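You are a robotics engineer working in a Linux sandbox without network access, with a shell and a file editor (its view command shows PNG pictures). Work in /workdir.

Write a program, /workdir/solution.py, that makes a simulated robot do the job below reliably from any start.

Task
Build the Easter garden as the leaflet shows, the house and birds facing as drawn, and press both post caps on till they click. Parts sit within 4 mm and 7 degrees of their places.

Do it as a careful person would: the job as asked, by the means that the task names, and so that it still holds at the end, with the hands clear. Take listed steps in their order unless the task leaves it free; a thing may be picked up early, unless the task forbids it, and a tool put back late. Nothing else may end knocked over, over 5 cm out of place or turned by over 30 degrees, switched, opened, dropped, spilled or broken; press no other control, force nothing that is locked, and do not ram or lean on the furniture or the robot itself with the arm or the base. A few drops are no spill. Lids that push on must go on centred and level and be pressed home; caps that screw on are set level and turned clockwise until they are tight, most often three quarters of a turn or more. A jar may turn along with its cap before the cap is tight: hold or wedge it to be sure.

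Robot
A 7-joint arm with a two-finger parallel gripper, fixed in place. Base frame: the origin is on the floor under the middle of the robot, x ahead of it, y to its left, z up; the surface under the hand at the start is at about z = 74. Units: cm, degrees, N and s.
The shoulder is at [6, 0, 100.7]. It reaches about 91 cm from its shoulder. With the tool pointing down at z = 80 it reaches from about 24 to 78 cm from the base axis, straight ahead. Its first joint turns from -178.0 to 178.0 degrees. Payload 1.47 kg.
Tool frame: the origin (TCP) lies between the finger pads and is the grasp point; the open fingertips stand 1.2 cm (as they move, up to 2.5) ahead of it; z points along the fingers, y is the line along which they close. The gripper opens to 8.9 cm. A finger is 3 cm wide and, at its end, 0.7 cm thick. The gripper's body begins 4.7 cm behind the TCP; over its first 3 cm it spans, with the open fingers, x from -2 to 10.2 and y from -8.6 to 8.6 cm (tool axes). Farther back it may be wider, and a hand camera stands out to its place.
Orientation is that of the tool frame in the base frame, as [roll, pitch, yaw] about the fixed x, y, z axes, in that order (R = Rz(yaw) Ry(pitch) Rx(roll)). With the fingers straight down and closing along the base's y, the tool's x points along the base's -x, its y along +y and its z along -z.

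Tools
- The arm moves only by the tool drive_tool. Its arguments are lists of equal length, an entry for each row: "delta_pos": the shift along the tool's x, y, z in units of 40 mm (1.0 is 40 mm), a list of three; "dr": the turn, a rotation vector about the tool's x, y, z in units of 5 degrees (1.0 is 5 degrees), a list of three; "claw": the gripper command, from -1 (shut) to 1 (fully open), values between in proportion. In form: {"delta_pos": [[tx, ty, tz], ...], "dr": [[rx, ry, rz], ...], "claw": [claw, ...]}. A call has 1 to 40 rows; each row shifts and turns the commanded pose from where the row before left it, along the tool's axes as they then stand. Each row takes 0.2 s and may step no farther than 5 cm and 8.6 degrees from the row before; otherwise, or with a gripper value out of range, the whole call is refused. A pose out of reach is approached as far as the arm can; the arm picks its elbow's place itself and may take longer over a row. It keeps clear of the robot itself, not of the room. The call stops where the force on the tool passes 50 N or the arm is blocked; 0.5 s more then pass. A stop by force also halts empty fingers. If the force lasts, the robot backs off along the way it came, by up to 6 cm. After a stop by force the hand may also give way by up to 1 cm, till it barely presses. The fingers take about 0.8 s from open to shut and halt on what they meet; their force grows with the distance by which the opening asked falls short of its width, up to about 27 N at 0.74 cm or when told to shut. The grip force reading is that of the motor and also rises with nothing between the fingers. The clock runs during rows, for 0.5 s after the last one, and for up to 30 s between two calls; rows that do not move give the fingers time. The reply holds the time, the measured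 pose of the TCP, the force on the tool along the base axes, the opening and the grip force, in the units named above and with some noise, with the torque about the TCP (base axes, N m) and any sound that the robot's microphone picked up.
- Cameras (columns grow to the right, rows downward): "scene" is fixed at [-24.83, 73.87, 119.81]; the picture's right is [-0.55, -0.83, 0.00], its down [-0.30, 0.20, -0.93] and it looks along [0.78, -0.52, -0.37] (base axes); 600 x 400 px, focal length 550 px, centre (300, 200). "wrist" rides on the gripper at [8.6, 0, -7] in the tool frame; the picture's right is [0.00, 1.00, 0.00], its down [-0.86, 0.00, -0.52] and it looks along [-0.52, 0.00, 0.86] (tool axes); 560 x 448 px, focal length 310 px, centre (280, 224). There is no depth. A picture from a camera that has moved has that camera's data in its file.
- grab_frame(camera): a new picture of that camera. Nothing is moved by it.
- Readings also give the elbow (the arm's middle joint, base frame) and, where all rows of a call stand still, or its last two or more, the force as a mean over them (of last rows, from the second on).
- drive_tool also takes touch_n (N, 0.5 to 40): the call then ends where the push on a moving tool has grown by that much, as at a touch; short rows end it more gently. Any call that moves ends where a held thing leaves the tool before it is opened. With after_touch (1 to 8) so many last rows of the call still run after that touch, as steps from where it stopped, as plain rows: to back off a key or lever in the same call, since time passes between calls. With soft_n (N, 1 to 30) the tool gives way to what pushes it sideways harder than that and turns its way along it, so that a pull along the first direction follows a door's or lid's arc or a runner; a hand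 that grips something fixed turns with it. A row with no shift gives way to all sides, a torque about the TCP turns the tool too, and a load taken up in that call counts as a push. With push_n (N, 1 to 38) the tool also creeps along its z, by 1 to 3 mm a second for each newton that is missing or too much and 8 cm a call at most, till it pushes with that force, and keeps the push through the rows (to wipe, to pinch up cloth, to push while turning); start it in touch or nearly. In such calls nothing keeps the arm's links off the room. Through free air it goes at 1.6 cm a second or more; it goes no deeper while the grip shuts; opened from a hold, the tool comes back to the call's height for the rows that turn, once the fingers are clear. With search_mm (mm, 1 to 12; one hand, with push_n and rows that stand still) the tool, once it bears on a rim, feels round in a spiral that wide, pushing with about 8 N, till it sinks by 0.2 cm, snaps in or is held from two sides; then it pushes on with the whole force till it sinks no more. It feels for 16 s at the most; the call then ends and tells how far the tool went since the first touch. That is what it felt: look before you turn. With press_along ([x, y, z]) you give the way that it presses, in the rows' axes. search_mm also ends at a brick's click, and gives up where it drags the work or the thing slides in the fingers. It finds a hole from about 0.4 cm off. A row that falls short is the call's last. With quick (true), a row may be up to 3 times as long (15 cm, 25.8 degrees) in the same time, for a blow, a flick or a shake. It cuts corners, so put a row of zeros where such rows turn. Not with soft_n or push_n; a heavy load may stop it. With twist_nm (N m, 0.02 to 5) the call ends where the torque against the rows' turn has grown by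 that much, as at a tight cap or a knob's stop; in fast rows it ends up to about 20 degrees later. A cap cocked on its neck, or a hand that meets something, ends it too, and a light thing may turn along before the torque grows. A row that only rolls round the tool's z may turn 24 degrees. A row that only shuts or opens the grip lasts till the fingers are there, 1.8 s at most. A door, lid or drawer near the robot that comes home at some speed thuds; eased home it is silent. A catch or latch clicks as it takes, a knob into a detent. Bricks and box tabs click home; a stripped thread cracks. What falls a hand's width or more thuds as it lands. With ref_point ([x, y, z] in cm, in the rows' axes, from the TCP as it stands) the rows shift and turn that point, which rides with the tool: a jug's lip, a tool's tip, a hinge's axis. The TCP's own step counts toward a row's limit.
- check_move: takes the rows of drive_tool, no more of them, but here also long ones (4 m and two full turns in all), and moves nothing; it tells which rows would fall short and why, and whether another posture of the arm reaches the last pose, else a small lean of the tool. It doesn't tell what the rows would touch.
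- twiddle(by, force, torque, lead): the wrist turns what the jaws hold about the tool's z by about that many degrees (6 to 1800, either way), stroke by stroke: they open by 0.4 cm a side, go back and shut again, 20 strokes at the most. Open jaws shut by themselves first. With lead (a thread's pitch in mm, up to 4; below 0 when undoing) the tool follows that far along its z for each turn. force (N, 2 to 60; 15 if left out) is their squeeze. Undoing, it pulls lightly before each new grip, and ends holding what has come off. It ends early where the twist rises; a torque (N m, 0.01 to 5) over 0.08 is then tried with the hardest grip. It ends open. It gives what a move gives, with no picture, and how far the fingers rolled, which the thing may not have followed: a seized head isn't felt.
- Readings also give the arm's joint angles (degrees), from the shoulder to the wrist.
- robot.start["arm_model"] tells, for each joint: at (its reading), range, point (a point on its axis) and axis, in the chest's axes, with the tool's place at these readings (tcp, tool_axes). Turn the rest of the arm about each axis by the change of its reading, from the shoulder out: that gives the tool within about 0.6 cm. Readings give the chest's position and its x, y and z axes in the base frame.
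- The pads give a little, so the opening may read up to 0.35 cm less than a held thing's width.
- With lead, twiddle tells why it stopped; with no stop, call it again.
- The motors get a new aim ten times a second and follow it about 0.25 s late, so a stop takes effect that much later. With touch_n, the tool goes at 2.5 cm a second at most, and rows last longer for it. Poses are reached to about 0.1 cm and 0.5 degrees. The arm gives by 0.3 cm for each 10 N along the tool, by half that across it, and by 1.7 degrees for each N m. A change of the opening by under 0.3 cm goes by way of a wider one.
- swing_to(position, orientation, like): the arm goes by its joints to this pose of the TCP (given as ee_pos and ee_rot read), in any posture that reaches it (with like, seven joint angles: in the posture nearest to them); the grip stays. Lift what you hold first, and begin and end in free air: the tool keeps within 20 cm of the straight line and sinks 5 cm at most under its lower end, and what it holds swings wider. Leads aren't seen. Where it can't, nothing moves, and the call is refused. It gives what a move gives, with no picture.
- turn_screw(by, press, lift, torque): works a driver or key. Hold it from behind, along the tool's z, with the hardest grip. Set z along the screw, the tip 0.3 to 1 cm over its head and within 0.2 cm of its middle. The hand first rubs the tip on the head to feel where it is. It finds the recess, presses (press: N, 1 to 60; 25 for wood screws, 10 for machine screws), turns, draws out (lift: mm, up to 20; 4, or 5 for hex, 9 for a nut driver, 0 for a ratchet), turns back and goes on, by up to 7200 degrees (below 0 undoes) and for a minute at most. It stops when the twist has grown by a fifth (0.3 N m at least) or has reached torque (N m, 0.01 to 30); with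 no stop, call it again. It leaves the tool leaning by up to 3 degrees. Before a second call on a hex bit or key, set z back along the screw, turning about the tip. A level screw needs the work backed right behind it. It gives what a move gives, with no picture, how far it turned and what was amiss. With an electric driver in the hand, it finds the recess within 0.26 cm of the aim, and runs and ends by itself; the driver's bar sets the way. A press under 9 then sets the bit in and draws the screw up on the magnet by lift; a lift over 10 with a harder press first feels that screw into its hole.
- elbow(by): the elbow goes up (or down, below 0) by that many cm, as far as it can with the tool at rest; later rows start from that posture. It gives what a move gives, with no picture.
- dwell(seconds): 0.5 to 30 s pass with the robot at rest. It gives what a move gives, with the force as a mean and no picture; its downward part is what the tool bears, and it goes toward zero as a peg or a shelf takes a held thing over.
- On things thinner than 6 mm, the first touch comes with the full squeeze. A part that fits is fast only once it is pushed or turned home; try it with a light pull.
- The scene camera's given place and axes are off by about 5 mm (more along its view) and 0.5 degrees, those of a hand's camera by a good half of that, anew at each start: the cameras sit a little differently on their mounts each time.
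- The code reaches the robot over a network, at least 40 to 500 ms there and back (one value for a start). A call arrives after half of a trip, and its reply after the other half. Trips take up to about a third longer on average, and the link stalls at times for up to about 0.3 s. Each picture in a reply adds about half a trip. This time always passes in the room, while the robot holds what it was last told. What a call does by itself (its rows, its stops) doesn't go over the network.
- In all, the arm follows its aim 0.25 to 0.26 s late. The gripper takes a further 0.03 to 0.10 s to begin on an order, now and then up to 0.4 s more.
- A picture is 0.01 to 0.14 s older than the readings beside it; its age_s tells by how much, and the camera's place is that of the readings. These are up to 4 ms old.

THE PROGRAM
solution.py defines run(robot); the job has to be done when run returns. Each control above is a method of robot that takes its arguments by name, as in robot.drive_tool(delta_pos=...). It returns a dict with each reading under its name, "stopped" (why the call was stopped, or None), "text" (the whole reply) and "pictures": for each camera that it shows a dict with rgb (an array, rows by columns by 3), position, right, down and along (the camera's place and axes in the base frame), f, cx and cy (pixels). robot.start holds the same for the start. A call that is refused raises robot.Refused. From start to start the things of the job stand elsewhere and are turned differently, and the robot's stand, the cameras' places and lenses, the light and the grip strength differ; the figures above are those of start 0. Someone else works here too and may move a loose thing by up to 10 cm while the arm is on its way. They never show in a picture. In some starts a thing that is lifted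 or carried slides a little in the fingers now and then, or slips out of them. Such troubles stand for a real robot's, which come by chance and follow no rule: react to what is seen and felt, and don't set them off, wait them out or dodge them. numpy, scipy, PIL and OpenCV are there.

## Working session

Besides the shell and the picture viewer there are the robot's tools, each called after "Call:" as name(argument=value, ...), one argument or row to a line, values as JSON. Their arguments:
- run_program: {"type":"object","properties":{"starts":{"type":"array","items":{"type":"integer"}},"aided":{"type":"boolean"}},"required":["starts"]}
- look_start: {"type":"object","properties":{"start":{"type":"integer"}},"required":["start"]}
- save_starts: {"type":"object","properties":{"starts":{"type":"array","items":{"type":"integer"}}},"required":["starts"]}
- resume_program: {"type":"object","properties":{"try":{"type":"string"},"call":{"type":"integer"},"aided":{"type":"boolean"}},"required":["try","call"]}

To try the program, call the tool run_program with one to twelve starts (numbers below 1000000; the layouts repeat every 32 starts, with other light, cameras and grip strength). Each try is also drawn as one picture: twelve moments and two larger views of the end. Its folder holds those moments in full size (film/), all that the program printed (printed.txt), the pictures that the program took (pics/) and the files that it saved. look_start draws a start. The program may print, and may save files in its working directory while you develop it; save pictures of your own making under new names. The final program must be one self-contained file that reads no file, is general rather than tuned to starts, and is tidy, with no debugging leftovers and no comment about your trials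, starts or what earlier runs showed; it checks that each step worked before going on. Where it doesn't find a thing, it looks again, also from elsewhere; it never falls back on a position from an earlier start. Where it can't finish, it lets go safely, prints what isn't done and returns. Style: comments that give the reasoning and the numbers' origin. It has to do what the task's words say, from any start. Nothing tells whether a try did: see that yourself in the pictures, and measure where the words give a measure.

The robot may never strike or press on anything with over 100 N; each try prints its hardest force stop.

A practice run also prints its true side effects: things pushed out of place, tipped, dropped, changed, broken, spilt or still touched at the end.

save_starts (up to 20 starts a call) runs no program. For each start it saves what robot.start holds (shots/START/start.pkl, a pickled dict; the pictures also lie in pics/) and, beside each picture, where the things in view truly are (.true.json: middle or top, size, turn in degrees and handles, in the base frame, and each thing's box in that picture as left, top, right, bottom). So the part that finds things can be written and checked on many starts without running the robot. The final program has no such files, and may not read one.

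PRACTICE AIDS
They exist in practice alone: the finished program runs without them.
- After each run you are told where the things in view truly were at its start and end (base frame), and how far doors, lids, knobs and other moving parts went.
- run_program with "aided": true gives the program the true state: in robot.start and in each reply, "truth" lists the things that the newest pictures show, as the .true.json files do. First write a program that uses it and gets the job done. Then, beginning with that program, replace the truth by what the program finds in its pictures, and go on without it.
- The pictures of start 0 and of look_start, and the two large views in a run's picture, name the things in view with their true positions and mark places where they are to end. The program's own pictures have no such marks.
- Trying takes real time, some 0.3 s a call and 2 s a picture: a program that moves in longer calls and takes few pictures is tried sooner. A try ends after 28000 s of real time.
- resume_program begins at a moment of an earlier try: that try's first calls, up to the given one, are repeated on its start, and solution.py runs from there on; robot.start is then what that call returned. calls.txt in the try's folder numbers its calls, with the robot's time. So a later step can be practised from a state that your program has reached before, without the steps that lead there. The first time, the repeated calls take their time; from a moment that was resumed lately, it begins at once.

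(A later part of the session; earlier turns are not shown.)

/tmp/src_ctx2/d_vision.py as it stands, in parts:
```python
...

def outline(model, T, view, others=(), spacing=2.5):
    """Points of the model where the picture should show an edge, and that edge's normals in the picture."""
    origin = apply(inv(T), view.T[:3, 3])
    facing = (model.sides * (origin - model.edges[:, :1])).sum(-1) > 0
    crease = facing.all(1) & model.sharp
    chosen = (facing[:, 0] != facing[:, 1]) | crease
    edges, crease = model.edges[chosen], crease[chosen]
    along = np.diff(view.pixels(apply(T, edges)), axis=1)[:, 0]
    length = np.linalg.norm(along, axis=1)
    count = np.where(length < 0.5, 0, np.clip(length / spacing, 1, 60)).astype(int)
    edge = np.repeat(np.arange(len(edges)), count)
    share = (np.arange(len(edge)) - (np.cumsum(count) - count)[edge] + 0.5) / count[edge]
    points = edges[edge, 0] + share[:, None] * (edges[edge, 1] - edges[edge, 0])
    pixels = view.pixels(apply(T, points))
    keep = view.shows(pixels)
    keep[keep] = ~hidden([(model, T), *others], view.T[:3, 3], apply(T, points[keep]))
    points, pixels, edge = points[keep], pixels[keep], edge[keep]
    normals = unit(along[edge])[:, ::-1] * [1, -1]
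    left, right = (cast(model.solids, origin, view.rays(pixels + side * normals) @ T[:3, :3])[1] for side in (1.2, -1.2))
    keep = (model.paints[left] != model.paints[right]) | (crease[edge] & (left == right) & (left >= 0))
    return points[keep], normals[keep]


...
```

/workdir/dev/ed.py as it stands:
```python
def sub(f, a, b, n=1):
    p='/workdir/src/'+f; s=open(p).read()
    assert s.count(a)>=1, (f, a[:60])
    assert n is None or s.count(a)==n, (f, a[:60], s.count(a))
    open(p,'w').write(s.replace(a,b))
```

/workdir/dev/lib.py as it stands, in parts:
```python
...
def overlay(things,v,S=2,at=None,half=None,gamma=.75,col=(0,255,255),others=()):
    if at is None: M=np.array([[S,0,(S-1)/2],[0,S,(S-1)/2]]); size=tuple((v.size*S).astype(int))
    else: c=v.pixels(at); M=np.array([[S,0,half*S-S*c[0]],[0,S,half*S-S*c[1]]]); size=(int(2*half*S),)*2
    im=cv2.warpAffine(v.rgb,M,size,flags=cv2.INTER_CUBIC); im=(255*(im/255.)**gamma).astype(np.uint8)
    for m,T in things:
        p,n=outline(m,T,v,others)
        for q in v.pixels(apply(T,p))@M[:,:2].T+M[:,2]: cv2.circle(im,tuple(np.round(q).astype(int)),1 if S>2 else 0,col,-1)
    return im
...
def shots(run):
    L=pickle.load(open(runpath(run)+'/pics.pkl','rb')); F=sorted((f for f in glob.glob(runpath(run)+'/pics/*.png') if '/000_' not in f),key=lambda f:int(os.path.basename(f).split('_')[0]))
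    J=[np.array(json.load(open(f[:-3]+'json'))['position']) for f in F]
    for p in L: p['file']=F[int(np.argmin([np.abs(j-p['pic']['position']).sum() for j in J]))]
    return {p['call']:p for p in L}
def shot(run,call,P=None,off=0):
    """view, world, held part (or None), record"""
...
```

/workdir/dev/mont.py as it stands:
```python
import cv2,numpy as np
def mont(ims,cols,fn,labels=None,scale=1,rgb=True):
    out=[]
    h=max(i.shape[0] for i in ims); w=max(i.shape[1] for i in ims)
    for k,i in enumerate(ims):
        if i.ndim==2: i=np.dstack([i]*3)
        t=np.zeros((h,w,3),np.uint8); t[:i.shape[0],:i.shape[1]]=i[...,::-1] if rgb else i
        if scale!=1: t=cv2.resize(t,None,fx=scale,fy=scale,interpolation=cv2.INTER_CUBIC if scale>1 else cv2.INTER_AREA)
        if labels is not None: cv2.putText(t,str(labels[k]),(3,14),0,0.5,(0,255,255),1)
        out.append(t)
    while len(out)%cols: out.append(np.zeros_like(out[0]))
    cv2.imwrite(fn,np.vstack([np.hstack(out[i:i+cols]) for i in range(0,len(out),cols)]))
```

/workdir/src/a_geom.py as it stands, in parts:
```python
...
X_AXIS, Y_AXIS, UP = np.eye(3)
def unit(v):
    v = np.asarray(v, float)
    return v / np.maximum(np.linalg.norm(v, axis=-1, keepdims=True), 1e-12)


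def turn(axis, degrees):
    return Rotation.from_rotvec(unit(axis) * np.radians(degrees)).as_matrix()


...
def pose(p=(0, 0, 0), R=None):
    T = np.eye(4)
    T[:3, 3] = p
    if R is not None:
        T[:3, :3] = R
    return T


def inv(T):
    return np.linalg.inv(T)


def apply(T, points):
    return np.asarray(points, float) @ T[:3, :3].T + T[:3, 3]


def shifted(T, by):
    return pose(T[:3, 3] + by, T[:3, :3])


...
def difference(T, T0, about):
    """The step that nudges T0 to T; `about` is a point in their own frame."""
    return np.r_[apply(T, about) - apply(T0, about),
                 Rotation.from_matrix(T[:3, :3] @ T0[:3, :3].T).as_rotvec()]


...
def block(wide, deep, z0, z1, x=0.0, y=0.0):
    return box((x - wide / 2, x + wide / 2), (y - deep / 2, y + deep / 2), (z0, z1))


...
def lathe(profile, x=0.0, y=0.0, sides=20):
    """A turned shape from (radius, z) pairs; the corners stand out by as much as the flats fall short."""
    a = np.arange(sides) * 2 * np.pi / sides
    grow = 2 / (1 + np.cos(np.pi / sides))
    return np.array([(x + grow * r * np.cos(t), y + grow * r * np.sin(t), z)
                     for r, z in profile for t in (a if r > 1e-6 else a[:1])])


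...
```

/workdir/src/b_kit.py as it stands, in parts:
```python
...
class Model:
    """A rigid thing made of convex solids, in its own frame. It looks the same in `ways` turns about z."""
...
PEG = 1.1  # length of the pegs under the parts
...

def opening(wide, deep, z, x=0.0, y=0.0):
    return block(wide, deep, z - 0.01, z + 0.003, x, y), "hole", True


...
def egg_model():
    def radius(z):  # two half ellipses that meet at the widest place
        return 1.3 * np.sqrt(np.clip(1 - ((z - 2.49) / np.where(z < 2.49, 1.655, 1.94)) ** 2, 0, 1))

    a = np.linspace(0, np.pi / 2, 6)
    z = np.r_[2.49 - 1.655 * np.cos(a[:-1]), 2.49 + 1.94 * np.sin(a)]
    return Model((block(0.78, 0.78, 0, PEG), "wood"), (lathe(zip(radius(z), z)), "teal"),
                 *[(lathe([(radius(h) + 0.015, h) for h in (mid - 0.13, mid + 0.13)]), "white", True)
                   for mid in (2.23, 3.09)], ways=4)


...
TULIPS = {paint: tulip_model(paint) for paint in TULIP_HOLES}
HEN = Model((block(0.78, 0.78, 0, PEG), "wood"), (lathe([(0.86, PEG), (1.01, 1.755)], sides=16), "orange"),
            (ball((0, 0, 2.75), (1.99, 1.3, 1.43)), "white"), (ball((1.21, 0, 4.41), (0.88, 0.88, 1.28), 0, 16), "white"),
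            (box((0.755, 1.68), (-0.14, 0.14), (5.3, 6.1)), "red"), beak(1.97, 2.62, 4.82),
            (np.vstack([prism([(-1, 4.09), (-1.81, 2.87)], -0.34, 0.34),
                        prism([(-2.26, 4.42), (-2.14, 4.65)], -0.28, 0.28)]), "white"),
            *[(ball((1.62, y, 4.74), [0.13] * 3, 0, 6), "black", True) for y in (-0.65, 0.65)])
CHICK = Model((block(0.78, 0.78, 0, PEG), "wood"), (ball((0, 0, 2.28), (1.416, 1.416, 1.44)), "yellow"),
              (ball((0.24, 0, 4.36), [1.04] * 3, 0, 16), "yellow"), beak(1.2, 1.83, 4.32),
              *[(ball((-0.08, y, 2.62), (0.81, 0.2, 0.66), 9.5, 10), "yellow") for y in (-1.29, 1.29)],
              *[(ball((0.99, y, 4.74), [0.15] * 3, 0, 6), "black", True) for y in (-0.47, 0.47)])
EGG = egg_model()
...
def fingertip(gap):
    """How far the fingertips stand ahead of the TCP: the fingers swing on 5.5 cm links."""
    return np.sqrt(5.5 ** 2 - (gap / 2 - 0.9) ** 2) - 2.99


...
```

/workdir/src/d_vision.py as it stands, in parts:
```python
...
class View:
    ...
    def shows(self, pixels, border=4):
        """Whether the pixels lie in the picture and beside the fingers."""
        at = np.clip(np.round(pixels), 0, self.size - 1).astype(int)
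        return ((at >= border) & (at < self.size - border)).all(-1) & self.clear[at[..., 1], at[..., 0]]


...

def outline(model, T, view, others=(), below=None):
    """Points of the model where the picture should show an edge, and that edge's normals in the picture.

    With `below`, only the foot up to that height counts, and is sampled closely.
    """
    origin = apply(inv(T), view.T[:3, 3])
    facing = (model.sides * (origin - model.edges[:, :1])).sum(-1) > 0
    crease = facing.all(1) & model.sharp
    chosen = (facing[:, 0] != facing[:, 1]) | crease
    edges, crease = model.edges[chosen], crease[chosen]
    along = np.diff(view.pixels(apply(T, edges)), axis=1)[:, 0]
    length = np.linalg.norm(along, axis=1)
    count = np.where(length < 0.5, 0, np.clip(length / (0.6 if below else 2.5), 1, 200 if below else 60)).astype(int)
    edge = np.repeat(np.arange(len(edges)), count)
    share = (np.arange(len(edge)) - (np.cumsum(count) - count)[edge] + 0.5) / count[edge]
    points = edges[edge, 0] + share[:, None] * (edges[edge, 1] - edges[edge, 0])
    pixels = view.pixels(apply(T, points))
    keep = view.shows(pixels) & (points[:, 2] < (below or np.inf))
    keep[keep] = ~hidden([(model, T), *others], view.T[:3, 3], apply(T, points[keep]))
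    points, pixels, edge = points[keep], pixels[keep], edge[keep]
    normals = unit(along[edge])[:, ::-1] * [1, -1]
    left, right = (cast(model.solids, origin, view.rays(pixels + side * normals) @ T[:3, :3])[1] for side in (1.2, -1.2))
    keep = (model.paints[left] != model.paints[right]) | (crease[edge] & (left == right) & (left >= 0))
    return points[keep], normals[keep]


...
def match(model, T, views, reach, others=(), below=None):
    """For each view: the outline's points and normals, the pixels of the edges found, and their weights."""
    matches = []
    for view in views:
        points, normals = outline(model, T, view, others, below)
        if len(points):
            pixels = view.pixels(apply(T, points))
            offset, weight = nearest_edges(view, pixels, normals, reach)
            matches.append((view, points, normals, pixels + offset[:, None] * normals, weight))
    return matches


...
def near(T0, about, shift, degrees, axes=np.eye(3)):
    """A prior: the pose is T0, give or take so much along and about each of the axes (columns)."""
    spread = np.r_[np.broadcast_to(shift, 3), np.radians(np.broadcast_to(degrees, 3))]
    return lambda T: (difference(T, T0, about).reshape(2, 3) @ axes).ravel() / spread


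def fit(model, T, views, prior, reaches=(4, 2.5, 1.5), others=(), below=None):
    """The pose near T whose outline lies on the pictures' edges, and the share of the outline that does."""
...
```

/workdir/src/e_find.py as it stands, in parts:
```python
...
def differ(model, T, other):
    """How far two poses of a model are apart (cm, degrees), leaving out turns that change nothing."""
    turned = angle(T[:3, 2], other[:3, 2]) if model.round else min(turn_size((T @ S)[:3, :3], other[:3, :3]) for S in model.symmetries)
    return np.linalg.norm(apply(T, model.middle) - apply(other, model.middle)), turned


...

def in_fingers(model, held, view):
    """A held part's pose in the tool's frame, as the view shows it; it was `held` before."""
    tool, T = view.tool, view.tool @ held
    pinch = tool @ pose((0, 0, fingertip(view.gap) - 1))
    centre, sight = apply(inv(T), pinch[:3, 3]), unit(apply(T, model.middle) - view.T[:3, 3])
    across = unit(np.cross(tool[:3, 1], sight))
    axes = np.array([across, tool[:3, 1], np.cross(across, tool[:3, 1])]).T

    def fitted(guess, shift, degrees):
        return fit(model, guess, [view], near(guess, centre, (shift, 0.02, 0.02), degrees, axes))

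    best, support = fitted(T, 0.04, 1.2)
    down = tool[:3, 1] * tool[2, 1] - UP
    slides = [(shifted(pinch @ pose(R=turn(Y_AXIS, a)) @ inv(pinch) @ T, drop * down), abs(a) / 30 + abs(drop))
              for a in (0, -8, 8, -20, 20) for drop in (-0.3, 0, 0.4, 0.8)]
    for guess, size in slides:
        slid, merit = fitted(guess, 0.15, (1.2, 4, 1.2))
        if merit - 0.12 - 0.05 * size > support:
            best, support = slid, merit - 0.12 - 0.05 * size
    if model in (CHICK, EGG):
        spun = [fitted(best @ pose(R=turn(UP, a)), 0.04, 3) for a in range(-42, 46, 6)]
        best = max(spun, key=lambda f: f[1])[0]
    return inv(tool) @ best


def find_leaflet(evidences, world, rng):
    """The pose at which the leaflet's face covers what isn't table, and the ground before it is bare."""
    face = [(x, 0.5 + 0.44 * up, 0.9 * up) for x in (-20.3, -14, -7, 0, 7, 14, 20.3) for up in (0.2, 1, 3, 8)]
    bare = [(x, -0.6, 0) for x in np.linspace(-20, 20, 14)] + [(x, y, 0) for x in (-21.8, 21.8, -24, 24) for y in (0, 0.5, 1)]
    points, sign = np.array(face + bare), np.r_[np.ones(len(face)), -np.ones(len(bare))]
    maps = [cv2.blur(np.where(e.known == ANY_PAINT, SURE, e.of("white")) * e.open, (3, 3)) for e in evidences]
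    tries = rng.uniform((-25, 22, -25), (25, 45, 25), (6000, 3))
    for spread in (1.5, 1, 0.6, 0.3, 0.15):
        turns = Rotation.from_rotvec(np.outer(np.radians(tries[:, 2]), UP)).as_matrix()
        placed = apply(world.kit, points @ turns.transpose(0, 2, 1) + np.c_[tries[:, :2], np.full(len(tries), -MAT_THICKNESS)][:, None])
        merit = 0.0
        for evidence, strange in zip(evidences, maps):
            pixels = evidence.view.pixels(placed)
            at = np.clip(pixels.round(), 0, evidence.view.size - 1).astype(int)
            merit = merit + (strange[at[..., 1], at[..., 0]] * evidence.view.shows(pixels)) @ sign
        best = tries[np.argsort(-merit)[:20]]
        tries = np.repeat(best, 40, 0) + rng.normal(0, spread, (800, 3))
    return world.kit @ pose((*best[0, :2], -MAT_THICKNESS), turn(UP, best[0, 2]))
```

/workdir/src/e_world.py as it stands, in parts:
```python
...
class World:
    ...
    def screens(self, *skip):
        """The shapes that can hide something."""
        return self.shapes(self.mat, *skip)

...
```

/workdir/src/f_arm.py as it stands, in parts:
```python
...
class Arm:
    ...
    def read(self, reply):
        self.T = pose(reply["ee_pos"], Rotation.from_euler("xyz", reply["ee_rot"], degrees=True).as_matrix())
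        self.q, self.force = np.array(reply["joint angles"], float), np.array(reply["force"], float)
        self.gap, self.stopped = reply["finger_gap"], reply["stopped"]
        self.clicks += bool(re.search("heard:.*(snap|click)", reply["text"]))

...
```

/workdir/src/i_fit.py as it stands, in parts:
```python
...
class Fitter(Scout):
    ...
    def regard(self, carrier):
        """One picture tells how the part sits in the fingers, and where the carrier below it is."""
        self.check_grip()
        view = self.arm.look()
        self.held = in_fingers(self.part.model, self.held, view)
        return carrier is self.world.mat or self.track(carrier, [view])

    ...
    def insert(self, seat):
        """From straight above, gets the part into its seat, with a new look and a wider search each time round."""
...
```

```bash
cd /workdir && cat > /tmp/p.py <<'EOF'
import sys,re; sys.path.insert(0,'/workdir/dev')
from ed import sub
s=open('/workdir/src/e_find.py').read()
a=s.index('def in_fingers'); b=s.index('def find_leaflet')
new='''# Pegs and stems as they look against the bright plate, which eats into their outline by half a pixel.
FEET = {**dict.fromkeys((HEN, CHICK, EGG), Model((block(0.74, 0.74, 0.06, PEG), "wood"))),
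        **dict.fromkeys(TULIPS.values(), Model((lathe([(0.28, 0.03), (0.28, 2)], sides=12), "stem")))}


def in_fingers(model, held, view, others):
    """A held part's pose in the tool's frame, as the view shows it; it was `held` before.

    Between flat pads it can only slide along them, or turn about the line between them.
    """
    tool, T = view.tool, view.tool @ held
    pinch = tool @ pose((0, 0, fingertip(view.gap) - 1))
    centre, sight = apply(inv(T), pinch[:3, 3]), unit(apply(T, model.middle) - view.T[:3, 3])
    across = unit(np.cross(tool[:3, 1], sight))
    axes = np.array([across, tool[:3, 1], np.cross(across, tool[:3, 1])]).T

    def fitted(guess, shift, degrees):
        return fit(model, guess, [view], near(guess, centre, (shift, 0.06, 0.02), (0.5, degrees, 0.5), axes), others=others)

    best, support = fitted(T, 0.05, 1)
    down = tool[:3, 1] * tool[2, 1] - UP
    for degrees, drop in itertools.product((0, -8, 8, -18, 18), (-0.3, 0, 0.3, 0.6, 1.0)):
        slid, merit = fitted(shifted(pinch @ pose(R=turn(Y_AXIS, degrees)) @ inv(pinch) @ T, drop * down), 0.15, 4)
        merit -= 0.12 + 0.05 * (abs(degrees) / 30 + abs(drop))  # in doubt, it stayed as it was
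        if merit > support:
            best, support = slid, merit
    if model in FEET:
        best = foot_fitted(model, best, centre, view, others)
    return inv(tool) @ best


def foot_fitted(model, T, centre, view, others):
    """A round body may have rolled or tipped between the pads, which only its foot shows."""
    foot, others = FEET[model], [*others, (model, T)]
    body = Model(*[(s.points, s.paint) for s in model.bulk[1:2]])
    others[-1] = (body, T)
    best, most = T, 0.0
    for spin in range(-40, 50, 10) if model in (CHICK, EGG) else (0,):
        guess = T @ pose(R=turn(UP, spin))
        prior = near(guess, centre, 0.02, (2, 2, 5 if model in (CHICK, EGG) else 1), guess[:3, :3])
        found, support = fit(foot, guess, [view], prior, (3, 2, 1.5), others, spacing=0.6)
        merit = (support - 0.5) * len(outline(foot, found, view, others)[0]) * (1 - abs(spin) / 200)
        if merit > most:
            best, most = found, merit
    return best


'''
new=new.replace('''    foot, others = FEET[model], [*others, (model, T)]
    body = Model(*[(s.points, s.paint) for s in model.bulk[1:2]])
    others[-1] = (body, T)
''','''    foot, others = FEET[model], [*others, (BODIES[model], T)]
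''').replace('''sides=12), "stem")))}
''','''sides=12), "stem")))}
BODIES = {model: Model(*[(solid.points, solid.paint) for solid in model.bulk[1:]]) for model in FEET}
''')
open('/workdir/src/e_find.py','w').write(s[:a]+new+s[b:])
sub('d_vision.py','''def outline(model, T, view, others=(), below=None):
    """Points of the model where the picture should show an edge, and that edge's normals in the picture.

    With `below`, only the foot up to that height counts, and is sampled closely.
    """
''','''def outline(model, T, view, others=(), spacing=2.5):
    """Points of the model where the picture should show an edge, and that edge's normals in the picture."""
''')
sub('d_vision.py','length / (0.6 if below else 2.5), 1, 200 if below else 60)','length / spacing, 1, 60)')
sub('d_vision.py',' & (points[:, 2] < (below or np.inf))','')
sub('d_vision.py','others=(), below=None','others=(), spacing=2.5',2)
sub('d_vision.py','others, below)','others, spacing)',2)
sub('i_fit.py','in_fingers(self.part.model, self.held, view)','in_fingers(self.part.model, self.held, view, self.world.screens())')
EOF
python3 /tmp/p.py; cd dev; cat > t21.py <<'EOF'
from lib import *
import multiprocessing as mp
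def cases(run):
    P=shots(run); last=None; out=[]
    for c in sorted(P):
        s=P[c]['snap']
        if s and s['part'] is not None:
            if last!=s['part']: H0=s['held']; n=0
            if n<2: out.append((run,c,H0))
            n+=1
        last=s and s['part']
    return out
def job(a):
    run,c,H0=a; v,W,part,p=shot(run,c); m=part.model; oth=W.screens(); t=time.time()
    H=in_fingers(m,H0,v,oth); dt=time.time()-t
    txt=f"{run} {c} {part.name:12s} {(H[:3,3]-H0[:3,3]).round(2)} rot {np.degrees(difference(H,H0,np.zeros(3))[3:]).round(1)} {dt:.1f}s"
    if SL:
        pinch=pose((0,0,fingertip(v.gap)-1)); down=v.tool[:3,:3].T@(v.tool[:3,1]*v.tool[2,1]-UP); sight=unit((v.tool@H)[:3,3]-v.T[:3,3]); txt+=' |'
        for d,a in ((.15,0),(.45,0),(.8,0),(0,4),(0,-4),(.3,12),(.3,-12)):
            Hp=inv(pose(d*down)@pinch@pose(R=turn(Y_AXIS,a))@inv(pinch))@H; G=in_fingers(m,Hp,v,oth)
            e=v.tool[:3,:3]@(G[:3,3]-H[:3,3]); txt+=f" {np.linalg.norm(e-sight*(e@sight)):.2f}/{e@sight:+.2f}/{differ(m,G,H)[1]:.0f}"
    return txt
SL=len(sys.argv)>2
if __name__=='__main__':
    C=sum((cases(r) for r in sys.argv[1].split(',')),[])
    if SL: C=C[1::2]
    for t in mp.Pool(2).imap(job,C): print(t)
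EOF
export OMP_NUM_THREADS=1 OPENBLAS_NUM_THREADS=1; python3 t21.py 14s10,14s2 | cut -c1-90;  python3 t21.py 11,14s10 sl
```

```text
14s10 42 red tulip    [ 0.01 -0.04  0.05] rot [ 0.1  0.3 -0.1] 0.6s
14s10 67 red tulip    [-0.47 -0.07  0.15] rot [ 0.1 -4.6 -0.1] 0.5s
14s10 70 red tulip    [-0.58 -0.07  0.21] rot [ 0.1 -6.  -0.1] 0.5s
14s10 101 hen          [-0.03 -0.07  0.04] rot [-0.2 -1.  -0.2] 1.0s
14s10 104 hen          [ 0.01 -0.04 -0.  ] rot [-0.3  0.3  0. ] 0.7s
14s10 133 chick        [-0.04 -0.11 -0.02] rot [ 3.3 -0.3  4. ] 0.8s
14s10 159 chick        [ 0.18 -0.02 -0.06] rot [-4.4  3.9 -8. ] 0.5s
14s10 162 chick        [ 0.04 -0.02 -0.04] rot [-4.1  1.2 -7.8] 0.8s
14s10 224 chick        [ 0.04 -0.03 -0.03] rot [-0.8  0.7 -9.2] 0.8s
14s10 227 chick        [ 0.02 -0.11 -0.  ] rot [-1.3 -0.2  4.3] 0.8s
14s10 350 chick        [ 0.04 -0.03  0.01] rot [-0.1 -1.6  0.2] 0.7s
14s10 376 chick        [ 0.11 -0.11 -0.06] rot [ -4.    3.  -17.2] 0.9s
14s10 379 chick        [ 0.02 -0.04 -0.01] rot [ 0.3  0.5 -0.1] 0.8s
14s10 404 chick        [ 0.01 -0.06  0.  ] rot [-0.6  0.  -1.8] 0.9s
14s10 407 chick        [ 0.03 -0.08 -0.  ] rot [ 0.1  0.5 -1.4] 0.8s
14s10 440 chick        [ 0.03 -0.09 -0.01] rot [-0.   0.7 -3.2] 0.8s
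14s10 443 chick        [ 0.05 -0.13 -0.02] rot [ 1.8  1.1 -1.1] 0.9s
14s10 469 chick        [ 0.09 -0.03 -0.04] rot [-4.9  2.  -9.9] 0.9s
14s10 472 chick        [ 0.12 -0.04 -0.05] rot [ -4.8   2.5 -11.5] 1.0s
14s10 501 egg          [-0.05  0.05 -0.08] rot [-5.7  0.3 -9.2] 1.0s
14s10 504 egg          [-0.08 -0.05 -0.05] rot [ 2.5 -0.5  5.3] 0.9s
14s2 40 red tulip    [-0.04 -0.   -0.02] rot [-0.1 -0.1 -0. ] 0.6s
14s2 43 red tulip    [-0.04 -0.   -0.02] rot [ 0.  -0.1 -0. ] 0.5s
11 37 post         [-0.    0.    0.02] rot [-0.1 -0.2  0. ] 0.4s | 0.01/-0.09/0 0.01/-0.09/0 0.01/+0.11/1 0.02/+0.01/1 0.01/+0.00/0 0.01/+0.01/0 0.32/-0.64/13
11 70 post         [-0.03 -0.02 -0.01] rot [ 0.2 -0.4  0. ] 0.4s | 0.02/-0.11/1 0.02/-0.11/1 0.03/-0.15/1 0.01/+0.00/0 0.03/-0.01/1 0.04/-0.23/1 0.01/-0.01/0
11 98 post         [ 0.04 -0.02  0.04] rot [ 0.2  0.1 -0. ] 0.5s | 0.01/-0.09/0 0.01/-0.09/0 0.02/+0.12/1 0.04/+0.06/2 0.03/-0.01/1 0.02/+0.04/1 0.01/-0.00/0
11 122 picket       [ 0.03 -0.04  0.03] rot [ 0.1  0.1 -0.1] 0.5s | 0.02/+0.12/0 0.26/-0.37/0 0.46/-0.65/0 0.21/+0.13/3 0.25/-0.18/4 0.00/+0.05/1 0.31/-0.72/11
11 149 picket       [-0.03 -0.03 -0.01] rot [-0.  -0.2 -0.2] 0.5s | 0.02/-0.15/1 0.24/-0.36/0 0.43/-0.68/0 0.30/+0.18/4 0.16/-0.15/3 0.12/-0.44/4 0.12/-0.44/4
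11 173 picket       [-0.06 -0.05 -0.03] rot [ 0.2 -0.5 -0. ] 0.5s | 0.03/-0.12/0 0.25/-0.37/0 0.45/-0.66/0 0.19/+0.11/3 0.01/-0.35/3 0.01/-0.44/5 0.01/-0.69/6
11 196 picket       [-0.04 -0.05  0.01] rot [ 0.2 -0.5 -0. ] 0.5s | 0.02/-0.14/0 0.22/-0.40/0 0.01/-0.98/7 0.31/+0.19/4 0.30/-0.21/4 0.01/-0.76/5 0.00/-0.36/2
11 217 picket       [ 0.03 -0.03  0.04] rot [ 0.1  0.  -0.1] 0.4s | 0.02/-0.12/0 0.26/-0.36/0 0.46/-0.65/0 0.00/+0.06/1 0.00/+0.06/1 0.00/+0.06/1 0.36/-0.74/12
11 246 picket       [-0.   -0.03 -0.3 ] rot [ 0.1 -0.1 -0. ] 0.5s | 0.09/-0.12/0 0.27/-0.36/0 0.47/-0.65/0 0.19/-0.14/4 0.19/-0.14/4 0.36/-0.12/4 0.32/-0.67/12
11 272 rail         [-0.03  0.02  0.01] rot [ 0.2 -0.4  0. ] 0.9s | 0.02/-0.07/0 0.02/-0.07/0 0.87/-0.66/20 0.03/+0.06/4 0.47/+0.32/4 0.34/-0.10/13 0.30/-0.14/7
11 326 cap          [-0.01  0.   -0.03] rot [-0.   1.1 -0. ] 0.5s | 0.01/-0.05/2 0.01/-0.04/2 0.01/-0.03/2 0.02/-0.04/3 0.03/-0.04/4 0.03/-0.10/6 0.02/-0.02/3
11 359 cap          [ 0.05 -0.03  0.05] rot [0.  0.3 0. ] 0.4s | 0.03/-0.15/0 0.01/+0.18/2 0.01/+0.24/3 0.02/+0.05/4 0.02/-0.01/1 0.01/+0.05/4 0.02/-0.01/1
11 388 cap          [ 0.01 -0.03  0.01] rot [-0.   0.2  0.1] 0.5s | 0.00/-0.01/1 0.01/-0.00/1 0.01/+0.01/1 0.02/+0.04/3 0.03/-0.04/4 0.02/-0.02/2 0.03/-0.12/13
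11 421 house        [-0.05 -0.   -0.01] rot [-0.3 -0.5 -0.3] 0.7s | 0.02/-0.05/0 0.03/+0.06/0 0.08/+0.08/2 0.02/+0.01/0 0.02/-0.01/1 0.01/+0.01/0 0.01/+0.01/0
11 452 roof         [-0.01 -0.04  0.02] rot [-0.4 -0.7 -0. ] 0.6s | 0.06/+0.10/1 0.06/+0.10/1 0.12/+0.16/4 0.00/+0.01/0 0.10/-0.04/3 0.00/+0.01/0 0.00/+0.01/0
11 503 red tulip    [ 0.12 -0.07  0.01] rot [ 0.3  0.8 -0.2] 0.6s | 0.00/-0.12/1 0.00/+0.14/1 0.00/+0.15/1 0.07/+0.09/1 0.17/-0.15/2 0.00/+0.01/0 0.00/+0.02/0
11 531 pink tulip   [ 0.1  -0.03 -0.06] rot [ 0.1  1.2 -0.1] 0.7s | 0.25/+0.70/8 0.25/+0.69/8 0.03/+0.09/1 0.12/+0.31/3 0.16/+0.43/5 0.16/+0.44/5 0.07/-0.91/10
11 570 pink tulip   [ 0.03 -0.04  0.03] rot [ 0.   0.3 -0. ] 0.5s | 0.10/-0.11/1 0.11/-0.12/1 0.60/-0.50/7 0.14/-0.03/2 0.30/-0.25/3 0.31/-0.26/3 0.31/-0.26/4
11 597 pink tulip   [ 0.06 -0.01  0.  ] rot [ 0.1  0.4 -0.1] 0.7s | 0.00/-0.14/1 0.00/+0.10/1 0.22/-0.32/4 0.00/+0.08/1 0.21/-0.29/4 0.00/+0.02/0 0.50/-1.12/12
11 624 purple tulip [ 0.05 -0.08 -0.01] rot [ 0.5  0.5 -0.4] 0.8s | 0.00/-0.11/1 0.20/-0.38/2 0.31/-0.54/7 0.01/+0.06/1 0.31/-0.39/5 0.00/+0.01/0 0.01/+0.02/0
11 685 purple tulip [ 0.05  0.01 -0.01] rot [-0.2  0.5 -0.2] 0.7s | 0.00/-0.12/1 1.22/+0.99/17 1.24/+0.94/17 0.00/+0.00/0 0.22/-0.24/3 1.10/+0.45/11 0.00/-0.01/0
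11 716 hen          [ 0.04 -0.01  0.01] rot [-0.3  0.3  0. ] 0.7s | 0.00/-0.10/0 0.00/-0.08/0 0.00/-0.08/1 0.01/-0.18/0 0.01/-0.18/0 0.01/-0.19/0 0.01/+0.21/1
11 747 hen          [-0.07 -0.01  0.02] rot [-0.3 -1.8 -0.1] 0.7s | 0.00/-0.10/0 0.00/-0.08/1 0.00/-0.13/0 0.10/-0.03/1 0.10/-0.03/1 0.10/+0.19/1 0.10/-0.03/1
11 778 chick        [ 0.03 -0.01  0.02] rot [ 0.   0.2 -1. ] 0.8s | 0.01/-0.10/1 0.01/+0.11/1 0.02/-0.15/1 0.00/-0.00/0 0.04/+0.01/10 0.00/+0.00/1 0.00/+0.00/1
11 804 chick        [ 0.08 -0.09  0.03] rot [ 0.2  0.3 17.1] 0.8s | 0.01/-0.12/1 0.19/-0.18/31 0.21/-0.18/13 0.18/-0.05/33 0.00/+0.01/2 0.18/-0.05/33 0.18/-0.05/33
11 883 egg          [0.07 0.03 0.02] rot [-0.9  1.3 38.9] 0.6s | 0.00/-0.09/0 0.01/+0.12/1 0.01/+0.15/2 0.00/-0.01/0 0.01/+0.01/1 0.00/+0.00/1 0.00/+0.00/0
11 924 egg          [ 0.02 -0.06  0.02] rot [ 0.6 -0.7  0.6] 0.7s | 0.00/-0.09/0 0.00/+0.09/1 0.00/-0.11/1 0.00/+0.00/0 0.00/+0.00/0 0.00/+0.00/0 0.00/+0.00/0
11 953 egg          [-0.01 -0.03 -0.01] rot [ 0.  -0.5  0.1] 0.5s | 0.04/+0.13/1 0.04/+0.13/1 0.06/+0.18/1 0.11/-0.01/2 0.11/+0.03/2 0.02/+0.01/0 0.04/+0.01/1
14s10 67 red tulip    [-0.47 -0.07  0.15] rot [ 0.1 -4.6 -0.1] 0.3s | 0.12/+0.31/3 0.36/-0.34/1 0.63/-0.43/0 0.12/+0.11/2 0.32/-0.37/5 0.85/+0.34/8 0.32/-0.38/5
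14s10 101 hen          [-0.03 -0.07  0.04] rot [-0.2 -1.  -0.2] 0.6s | 0.03/+0.09/1 0.03/+0.10/1 0.03/+0.12/1 0.03/+0.02/1 0.03/+0.03/1 0.29/-0.05/3 0.03/+0.03/1
14s10 133 chick        [-0.04 -0.11 -0.02] rot [ 3.3 -0.3  4. ] 0.5s | 0.01/-0.10/1 0.04/-0.20/5 0.01/-0.11/2 0.01/+0.04/2 0.01/-0.06/2 0.01/+0.04/2 0.01/+0.03/2
14s10 162 chick        [ 0.04 -0.02 -0.04] rot [-4.1  1.2 -7.8] 0.6s | 0.00/-0.05/0 0.00/-0.04/0 0.00/-0.05/0 0.01/+0.03/1 0.02/-0.07/2 0.00/+0.00/0 0.00/+0.01/0
14s10 227 chick        [ 0.02 -0.11 -0.  ] rot [-1.3 -0.2  4.3] 0.8s | 0.02/-0.21/4 0.02/-0.02/2 0.02/-0.10/0 0.01/+0.05/1 0.01/-0.00/1 0.01/+0.04/1 0.07/-0.69/14
14s10 376 chick        [ 0.11 -0.11 -0.06] rot [ -4.    3.  -17.2] 1.2s | 0.01/-0.03/2 0.01/-0.01/2 0.01/-0.02/2 0.02/+0.02/2 0.02/-0.05/2 0.02/+0.01/2 0.01/+0.01/2
14s10 404 chick        [ 0.01 -0.06  0.  ] rot [-0.6  0.  -1.8] 0.7s | 0.00/-0.03/1 0.01/-0.00/2 0.02/-0.02/2 0.01/+0.03/1 0.01/-0.04/1 0.01/+0.03/1 0.01/+0.03/1
14s10 440 chick        [ 0.03 -0.09 -0.01] rot [-0.   0.7 -3.2] 0.8s | 0.00/-0.04/1 0.01/-0.01/2 0.01/-0.02/2 0.01/+0.02/1 0.01/-0.04/1 0.01/+0.02/1 0.01/+0.02/1
14s10 469 chick        [ 0.09 -0.03 -0.04] rot [-4.9  2.  -9.9] 0.9s | 0.01/-0.12/2 0.00/+0.04/1 0.01/+0.04/1 0.05/+0.01/15 0.02/-0.04/1 0.01/+0.01/2 0.06/+0.01/15
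14s10 501 egg          [-0.05  0.05 -0.08] rot [-5.7  0.3 -9.2] 0.8s | 0.01/+0.06/2 0.06/+0.07/7 0.01/+0.06/2 0.06/-0.02/8 0.03/+0.01/1 0.06/-0.00/7 0.06/+0.00/7
```

```bash
cd /workdir && cat > /tmp/p.py <<'EOF'
import sys,re; sys.path.insert(0,'/workdir/dev')
from ed import sub
s=open('/workdir/src/e_find.py').read()
a=s.index('# Pegs and stems as they look'); b=s.index('def find_leaflet')
new='''def in_fingers(model, held, view, others):
    """A held part's pose in the tool's frame, as the view shows it; it was `held` before.

    Between flat pads a part can slide, and turn about the line between them; a round body can also roll.
    """
    tool, T = view.tool, view.tool @ held
    pinch = tool @ pose((0, 0, fingertip(view.gap) - 1))
    centre, sight = apply(inv(T), pinch[:3, 3]), unit(apply(T, model.middle) - view.T[:3, 3])
    across = unit(np.cross(tool[:3, 1], sight))
    axes = np.array([across, tool[:3, 1], np.cross(across, tool[:3, 1])]).T

    def fitted(guess, prior, doubt):
        """The merit counts the outline's samples that lie on an edge, less those that don't."""
        found, support = fit(model, guess, [view], prior, (3, 2, 1.5), others, footed=True)
        return (2 * support - 1) * len(outline(model, found, view, others, footed=True)[0]) - doubt, found

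    fits = [fitted(T, near(T, centre, (0.05, 0.06, 0.02), (0.5, 1, 0.5), axes), 0)]
    down = tool[:3, 1] * tool[2, 1] - UP
    for degrees, drop in itertools.product((0, -4, 4, -10, 10, -18, 18), (-0.3, 0, 0.25, 0.5, 0.8)):
        guess = shifted(pinch @ pose(R=turn(Y_AXIS, degrees)) @ inv(pinch) @ T, drop * down)
        doubt = DD[0] + DD[1] * abs(degrees) + DD[2] * abs(drop)
        fits.append(fitted(guess, near(guess, centre, (0.1, 0.06, 0.02), (0.5, 3, 0.5), axes), doubt))
    T = max(fits, key=lambda f: f[0])[1]
    if model in (CHICK, EGG):
        spun = [(T @ pose(R=turn(UP, spin)), abs(spin) / 2) for spin in range(-40, 50, 10)]
        T = max((fitted(guess, near(guess, centre, 0.03, (2, 2, 5), guess[:3, :3]), doubt) for guess, doubt in spun), key=lambda f: f[0])[1]
    return inv(tool) @ T


DD=(20,1,15)
'''
open('/workdir/src/e_find.py','w').write(s[:a]+new+s[b:])
sub('d_vision.py','''def outline(model, T, view, others=(), spacing=2.5):
    """Points of the model where the picture should show an edge, and that edge's normals in the picture."""
''','''def outline(model, T, view, others=(), footed=False):
    """Points of the model where the picture should show an edge, and that edge's normals in the picture.

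    They lie 2.5 px apart. Where the foot matters most (`footed`), its edges get four times as many.
    """
''')
sub('d_vision.py','''    count = np.where(length < 0.5''','''    spacing = np.where(footed & (edges[..., 2].max(1) < PEG + 0.01), 0.6, 2.5)
    count = np.where(length < 0.5''')
sub('d_vision.py','others=(), spacing=2.5','others=(), footed=False',2)
sub('d_vision.py','others, spacing)','others, footed)',2)
sub('b_kit.py','(block(0.78, 0.78, 0, PEG), "wood")','SMALL_PEG',3)
sub('b_kit.py','''

def opening(''','''SMALL_PEG = block(0.78, 0.78, 0.05, PEG), "wood"  # its chamfered end doesn't show


def opening(''')
EOF
python3 /tmp/p.py; cd dev; export OMP_NUM_THREADS=1 OPENBLAS_NUM_THREADS=1; python3 t21.py 14s10,14s2 | cut -c1-90;  python3 t21.py 11 sl | cut -c4-
```

```text
14s10 42 red tulip    [ 0.01 -0.03  0.08] rot [ 0.   0.6 -0.2] 0.7s
14s10 67 red tulip    [-0.84 -0.06  0.3 ] rot [ 0.1 -8.8  0. ] 0.5s
14s10 70 red tulip    [-0.81 -0.06  0.28] rot [ 0.1 -8.3 -0. ] 0.5s
14s10 101 hen          [ 0.03 -0.08  0.01] rot [0.2 0.3 0.1] 1.3s
14s10 104 hen          [ 0.01 -0.05 -0.  ] rot [ 0.1  0.1 -0.2] 0.9s
14s10 133 chick        [-0.08 -0.09 -0.01] rot [ 1.8 -1.5  3.6] 0.9s
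14s10 159 chick        [ 0.16 -0.   -0.07] rot [-4.6  3.2 -8.1] 1.3s
14s10 162 chick        [ 0.01 -0.08 -0.03] rot [ 0.1 -0.1  0.1] 1.0s
14s10 224 chick        [-0.01 -0.08 -0.02] rot [ 0.4 -0.4  0.8] 1.3s
14s10 227 chick        [-0.02 -0.09  0.01] rot [ 0.9 -1.   3. ] 0.9s
14s10 350 chick        [ 0.   -0.04 -0.03] rot [-1.9 -2.6  1. ] 1.2s
14s10 376 chick        [ 0.03 -0.1  -0.  ] rot [ -4.8  -0.4 -16.4] 1.1s
14s10 379 chick        [ 0.09 -0.07 -0.03] rot [ -6.2   1.3 -17.3] 1.3s
14s10 404 chick        [-0.03 -0.08  0.02] rot [ 0.  -1.9 -0.9] 1.0s
14s10 407 chick        [-0.02 -0.07  0.01] rot [ 1.  -1.3  1.6] 1.1s
14s10 440 chick        [-0.02 -0.1   0.  ] rot [-0.1 -1.4 -3. ] 1.4s
14s10 443 chick        [ 0.01 -0.11 -0.01] rot [ 0.2 -0.4 -2.3] 1.1s
14s10 469 chick        [ 0.04 -0.07 -0.03] rot [0.5 0.1 0.8] 1.5s
14s10 472 chick        [ 0.08 -0.09 -0.04] rot [1.2 1.2 2.8] 1.2s
14s10 501 egg          [-0.09 -0.05 -0.06] rot [ 1.1 -0.6  3.4] 1.2s
14s10 504 egg          [-0.02 -0.01 -0.06] rot [ -6.7   0.6 -14.3] 1.3s
14s2 40 red tulip    [-0.1  -0.01  0.01] rot [ 0.  -0.7  0. ] 0.7s
14s2 43 red tulip    [ 0.05 -0.01 -0.07] rot [ 0.1  0.9 -0. ] 0.8s
37 post         [-0.01 -0.01  0.02] rot [ 0.1 -0.4 -0. ] 1.0s | 0.01/-0.10/0 0.01/-0.13/0 0.01/-0.00/0 0.01/+0.00/0 0.03/-0.03/1 0.00/-0.03/0 0.01/-0.03/0
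70 post         [-0.04 -0.03 -0.01] rot [ 0.2 -0.6 -0. ] 0.7s | 0.01/-0.12/1 0.03/-0.36/2 0.00/-0.00/0 0.00/-0.00/0 0.00/-0.01/0 0.01/-0.04/0 0.01/-0.04/0
98 post         [ 0.03 -0.03  0.04] rot [ 0.3 -0.1 -0.1] 0.9s | 0.01/-0.10/0 0.01/-0.13/0 0.00/-0.00/0 0.03/+0.05/2 0.02/-0.01/0 0.01/-0.03/0 0.00/-0.03/0
122 picket       [ 0.04 -0.04  0.03] rot [ 0.   0.2 -0.1] 0.7s | 0.00/-0.14/1 0.02/-0.54/5 0.00/-0.00/0 0.00/-0.00/0 0.25/-0.18/4 0.00/-0.02/0 0.29/-0.71/11
149 picket       [-0.03 -0.02 -0.01] rot [-0.  -0.2 -0.3] 0.7s | 0.00/+0.13/1 0.00/+0.03/0 0.37/-0.42/1 0.00/+0.31/2 0.14/+0.49/1 0.00/+0.24/2 0.01/+0.60/4
173 picket       [-0.07 -0.05 -0.03] rot [ 0.2 -0.7  0. ] 0.7s | 0.01/-0.12/0 0.01/-0.55/5 0.00/+0.00/0 0.00/+0.00/0 0.27/-0.17/4 0.01/-0.02/0 0.31/-0.71/11
196 picket       [-0.04 -0.05  0.01] rot [ 0.2 -0.5 -0.1] 0.8s | 0.01/-0.15/1 0.00/-0.23/1 0.01/-0.30/1 0.00/+0.00/0 0.30/-0.21/4 0.00/-0.02/0 0.00/-0.09/1
217 picket       [ 0.04 -0.03  0.04] rot [ 0.   0.1 -0.2] 1.0s | 0.00/-0.13/0 0.00/+0.02/0 0.00/+0.00/0 0.00/+0.00/0 0.00/+0.00/0 0.00/-0.02/0 0.03/-0.80/8
246 picket       [-0.01 -0.03 -0.01] rot [ 0.1 -0.  -0. ] 0.9s | 0.08/-0.10/0 0.26/-0.37/0 0.46/-0.65/0 0.22/+0.13/4 0.22/-0.14/4 0.81/+0.10/12 0.37/-0.71/12
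272 rail         [-0.04 -0.01  0.02] rot [ 0.4 -0.5 -0.2] 3.1s | 0.01/-0.03/0 0.01/-0.07/0 0.01/+0.01/0 0.01/+0.01/0 0.01/+0.01/0 0.43/-0.05/22 0.38/+0.30/3
326 cap          [-0.04 -0.03 -0.04] rot [-0.  -0.1  0.1] 1.1s | 0.01/-0.04/1 0.04/-0.06/4 0.04/+0.01/3 0.04/+0.03/4 0.04/-0.04/4 0.10/+0.08/11 0.08/-0.12/8
359 cap          [ 0.05 -0.05  0.06] rot [ 0.  -0.1  0.1] 0.8s | 0.02/-0.14/0 0.02/+0.08/2 0.02/+0.04/2 0.04/+0.05/4 0.06/-0.05/3 0.13/-0.15/12 0.01/+0.22/2
388 cap          [ 0.01 -0.03  0.01] rot [-0.1  0.2  0.1] 0.7s | 0.00/-0.01/0 0.01/-0.00/1 0.00/+0.00/0 0.02/+0.04/3 0.02/-0.03/3 0.01/+0.01/2 0.02/-0.13/13
421 house        [-0.05 -0.   -0.01] rot [-0.3 -0.5 -0.3] 1.2s | 0.02/+0.04/0 0.02/+0.02/0 0.01/+0.01/0 0.01/+0.01/0 0.01/+0.00/0 0.00/-0.01/0 0.00/-0.02/0
452 roof         [-0.02 -0.04  0.01] rot [ 0.2 -0.8 -0.2] 0.7s | 0.02/+0.08/1 0.00/+0.04/0 0.01/+0.02/0 0.01/+0.02/0 0.00/+0.01/0 0.01/-0.02/0 0.11/+0.13/3
503 red tulip    [ 0.07 -0.07  0.02] rot [ 0.3  0.4 -0.1] 0.6s | 0.02/+0.12/1 0.03/+0.02/0 0.03/+0.00/0 0.03/+0.00/0 0.03/+0.00/0 0.03/-0.01/0 0.03/-0.02/0
531 pink tulip   [-0.32 -0.01  0.4 ] rot [-0.  -5.3  0.1] 1.0s | 0.03/-0.00/0 0.05/-0.15/2 0.00/+0.01/0 0.14/+0.32/4 0.01/+0.03/0 0.39/+0.78/10 0.26/+0.52/6
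570 pink tulip   [ 0.07 -0.05  0.09] rot [0.  1.2 0.1] 0.5s | 0.02/-0.09/0 0.64/-0.45/8 0.64/-0.53/8 0.01/-0.00/0 0.01/-0.00/0 0.01/-0.03/0 0.01/-0.03/0
597 pink tulip   [0.01 0.   0.02] rot [-0.  -0.1  0. ] 0.7s | 0.00/+0.10/1 0.00/+0.07/1 0.00/+0.03/0 0.00/+0.03/0 0.00/+0.02/0 0.00/-0.00/0 0.00/-0.00/0
624 purple tulip [-0.02 -0.06  0.02] rot [ 0.4 -0.3 -0.2] 0.8s | 0.01/-0.11/1 0.01/+0.04/0 0.00/+0.01/0 0.00/+0.01/0 0.31/-0.38/5 0.02/+0.01/0 0.02/-0.04/0
685 purple tulip [0.02 0.03 0.  ] rot [-0.3  0.2  0.1] 0.8s | 0.00/+0.04/0 0.01/+0.02/0 0.01/+0.00/0 0.01/+0.00/0 0.01/+0.00/0 0.71/+0.71/10 0.01/-0.02/0
716 hen          [ 0.02 -0.04  0.01] rot [ 0.1  0.1 -0.1] 1.3s | 0.01/-0.08/0 0.00/+0.02/0 0.00/+0.00/0 0.00/+0.00/0 0.00/+0.00/0 0.01/-0.02/0 0.01/-0.03/0
747 hen          [ 0.02 -0.05  0.04] rot [ 0.4 -0.3 -0.1] 0.9s | 0.01/+0.08/0 0.01/+0.03/0 0.01/+0.00/0 0.01/+0.00/0 0.01/+0.00/0 0.09/-0.00/1 0.01/-0.04/0
778 chick        [ 0.01 -0.03  0.01] rot [ 0.1 -0.4  0.3] 0.9s | 0.02/-0.09/1 0.00/+0.03/0 0.00/-0.01/0 0.00/-0.00/0 0.00/-0.01/0 0.01/-0.04/1 0.01/-0.04/1
804 chick        [ 0.08 -0.06 -0.01] rot [0.5 0.6 9.9] 0.9s | 0.05/+0.07/9 0.05/+0.05/9 0.05/+0.03/9 0.04/-0.02/9 0.05/-0.02/9 0.19/-0.02/12 0.04/-0.04/9
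883 egg          [ 0.08 -0.04  0.02] rot [ -0.3   1.  -42.5] 0.8s | 0.00/-0.08/0 0.00/+0.02/0 0.00/-0.01/0 0.00/-0.01/0 0.00/-0.01/0 0.00/-0.03/0 0.00/-0.03/0
924 egg          [ 0.03 -0.06  0.05] rot [0.1 0.1 0.6] 1.2s | 0.00/+0.06/0 0.00/+0.04/0 0.00/+0.01/0 0.00/+0.01/0 0.00/+0.01/0 0.00/-0.01/0 0.00/-0.01/0
953 egg          [-0.04 -0.05 -0.01] rot [ 0.1 -0.8  0.4] 1.1s | 0.01/+0.09/0 0.01/+0.06/0 0.01/+0.03/0 0.01/+0.03/0 0.02/+0.03/0 0.03/+0.17/1 0.02/+0.17/0
```

```bash
cd /workdir/dev && cat > t22.py <<'EOF'
from lib import *
ims=[]; cache={}
for a in sys.argv[1:]:
    run,c=a.split(':'); P=cache.setdefault(run,None) or cache.__setitem__(run,shots(run)) or cache[run]; v,W,part,p=shot(run,int(c),P)
    T=p['T']@p['held']; at=apply(T,part.model.middle+[0,0,.6])
    ims.append(overlay([],v,3,at,80,gamma=.55)[:,120:360]); ims.append(overlay([(part.model,T)],v,3,at,80,gamma=.55)[:,120:360])
mont(ims,6,'../v/a.png',[a for a in sys.argv[1:] for _ in 'ab'])
EOF
python3 t22.py 14s10:70 14s2:43 11:531 11:246 11:122 11:685
```

```text
(no output)
```

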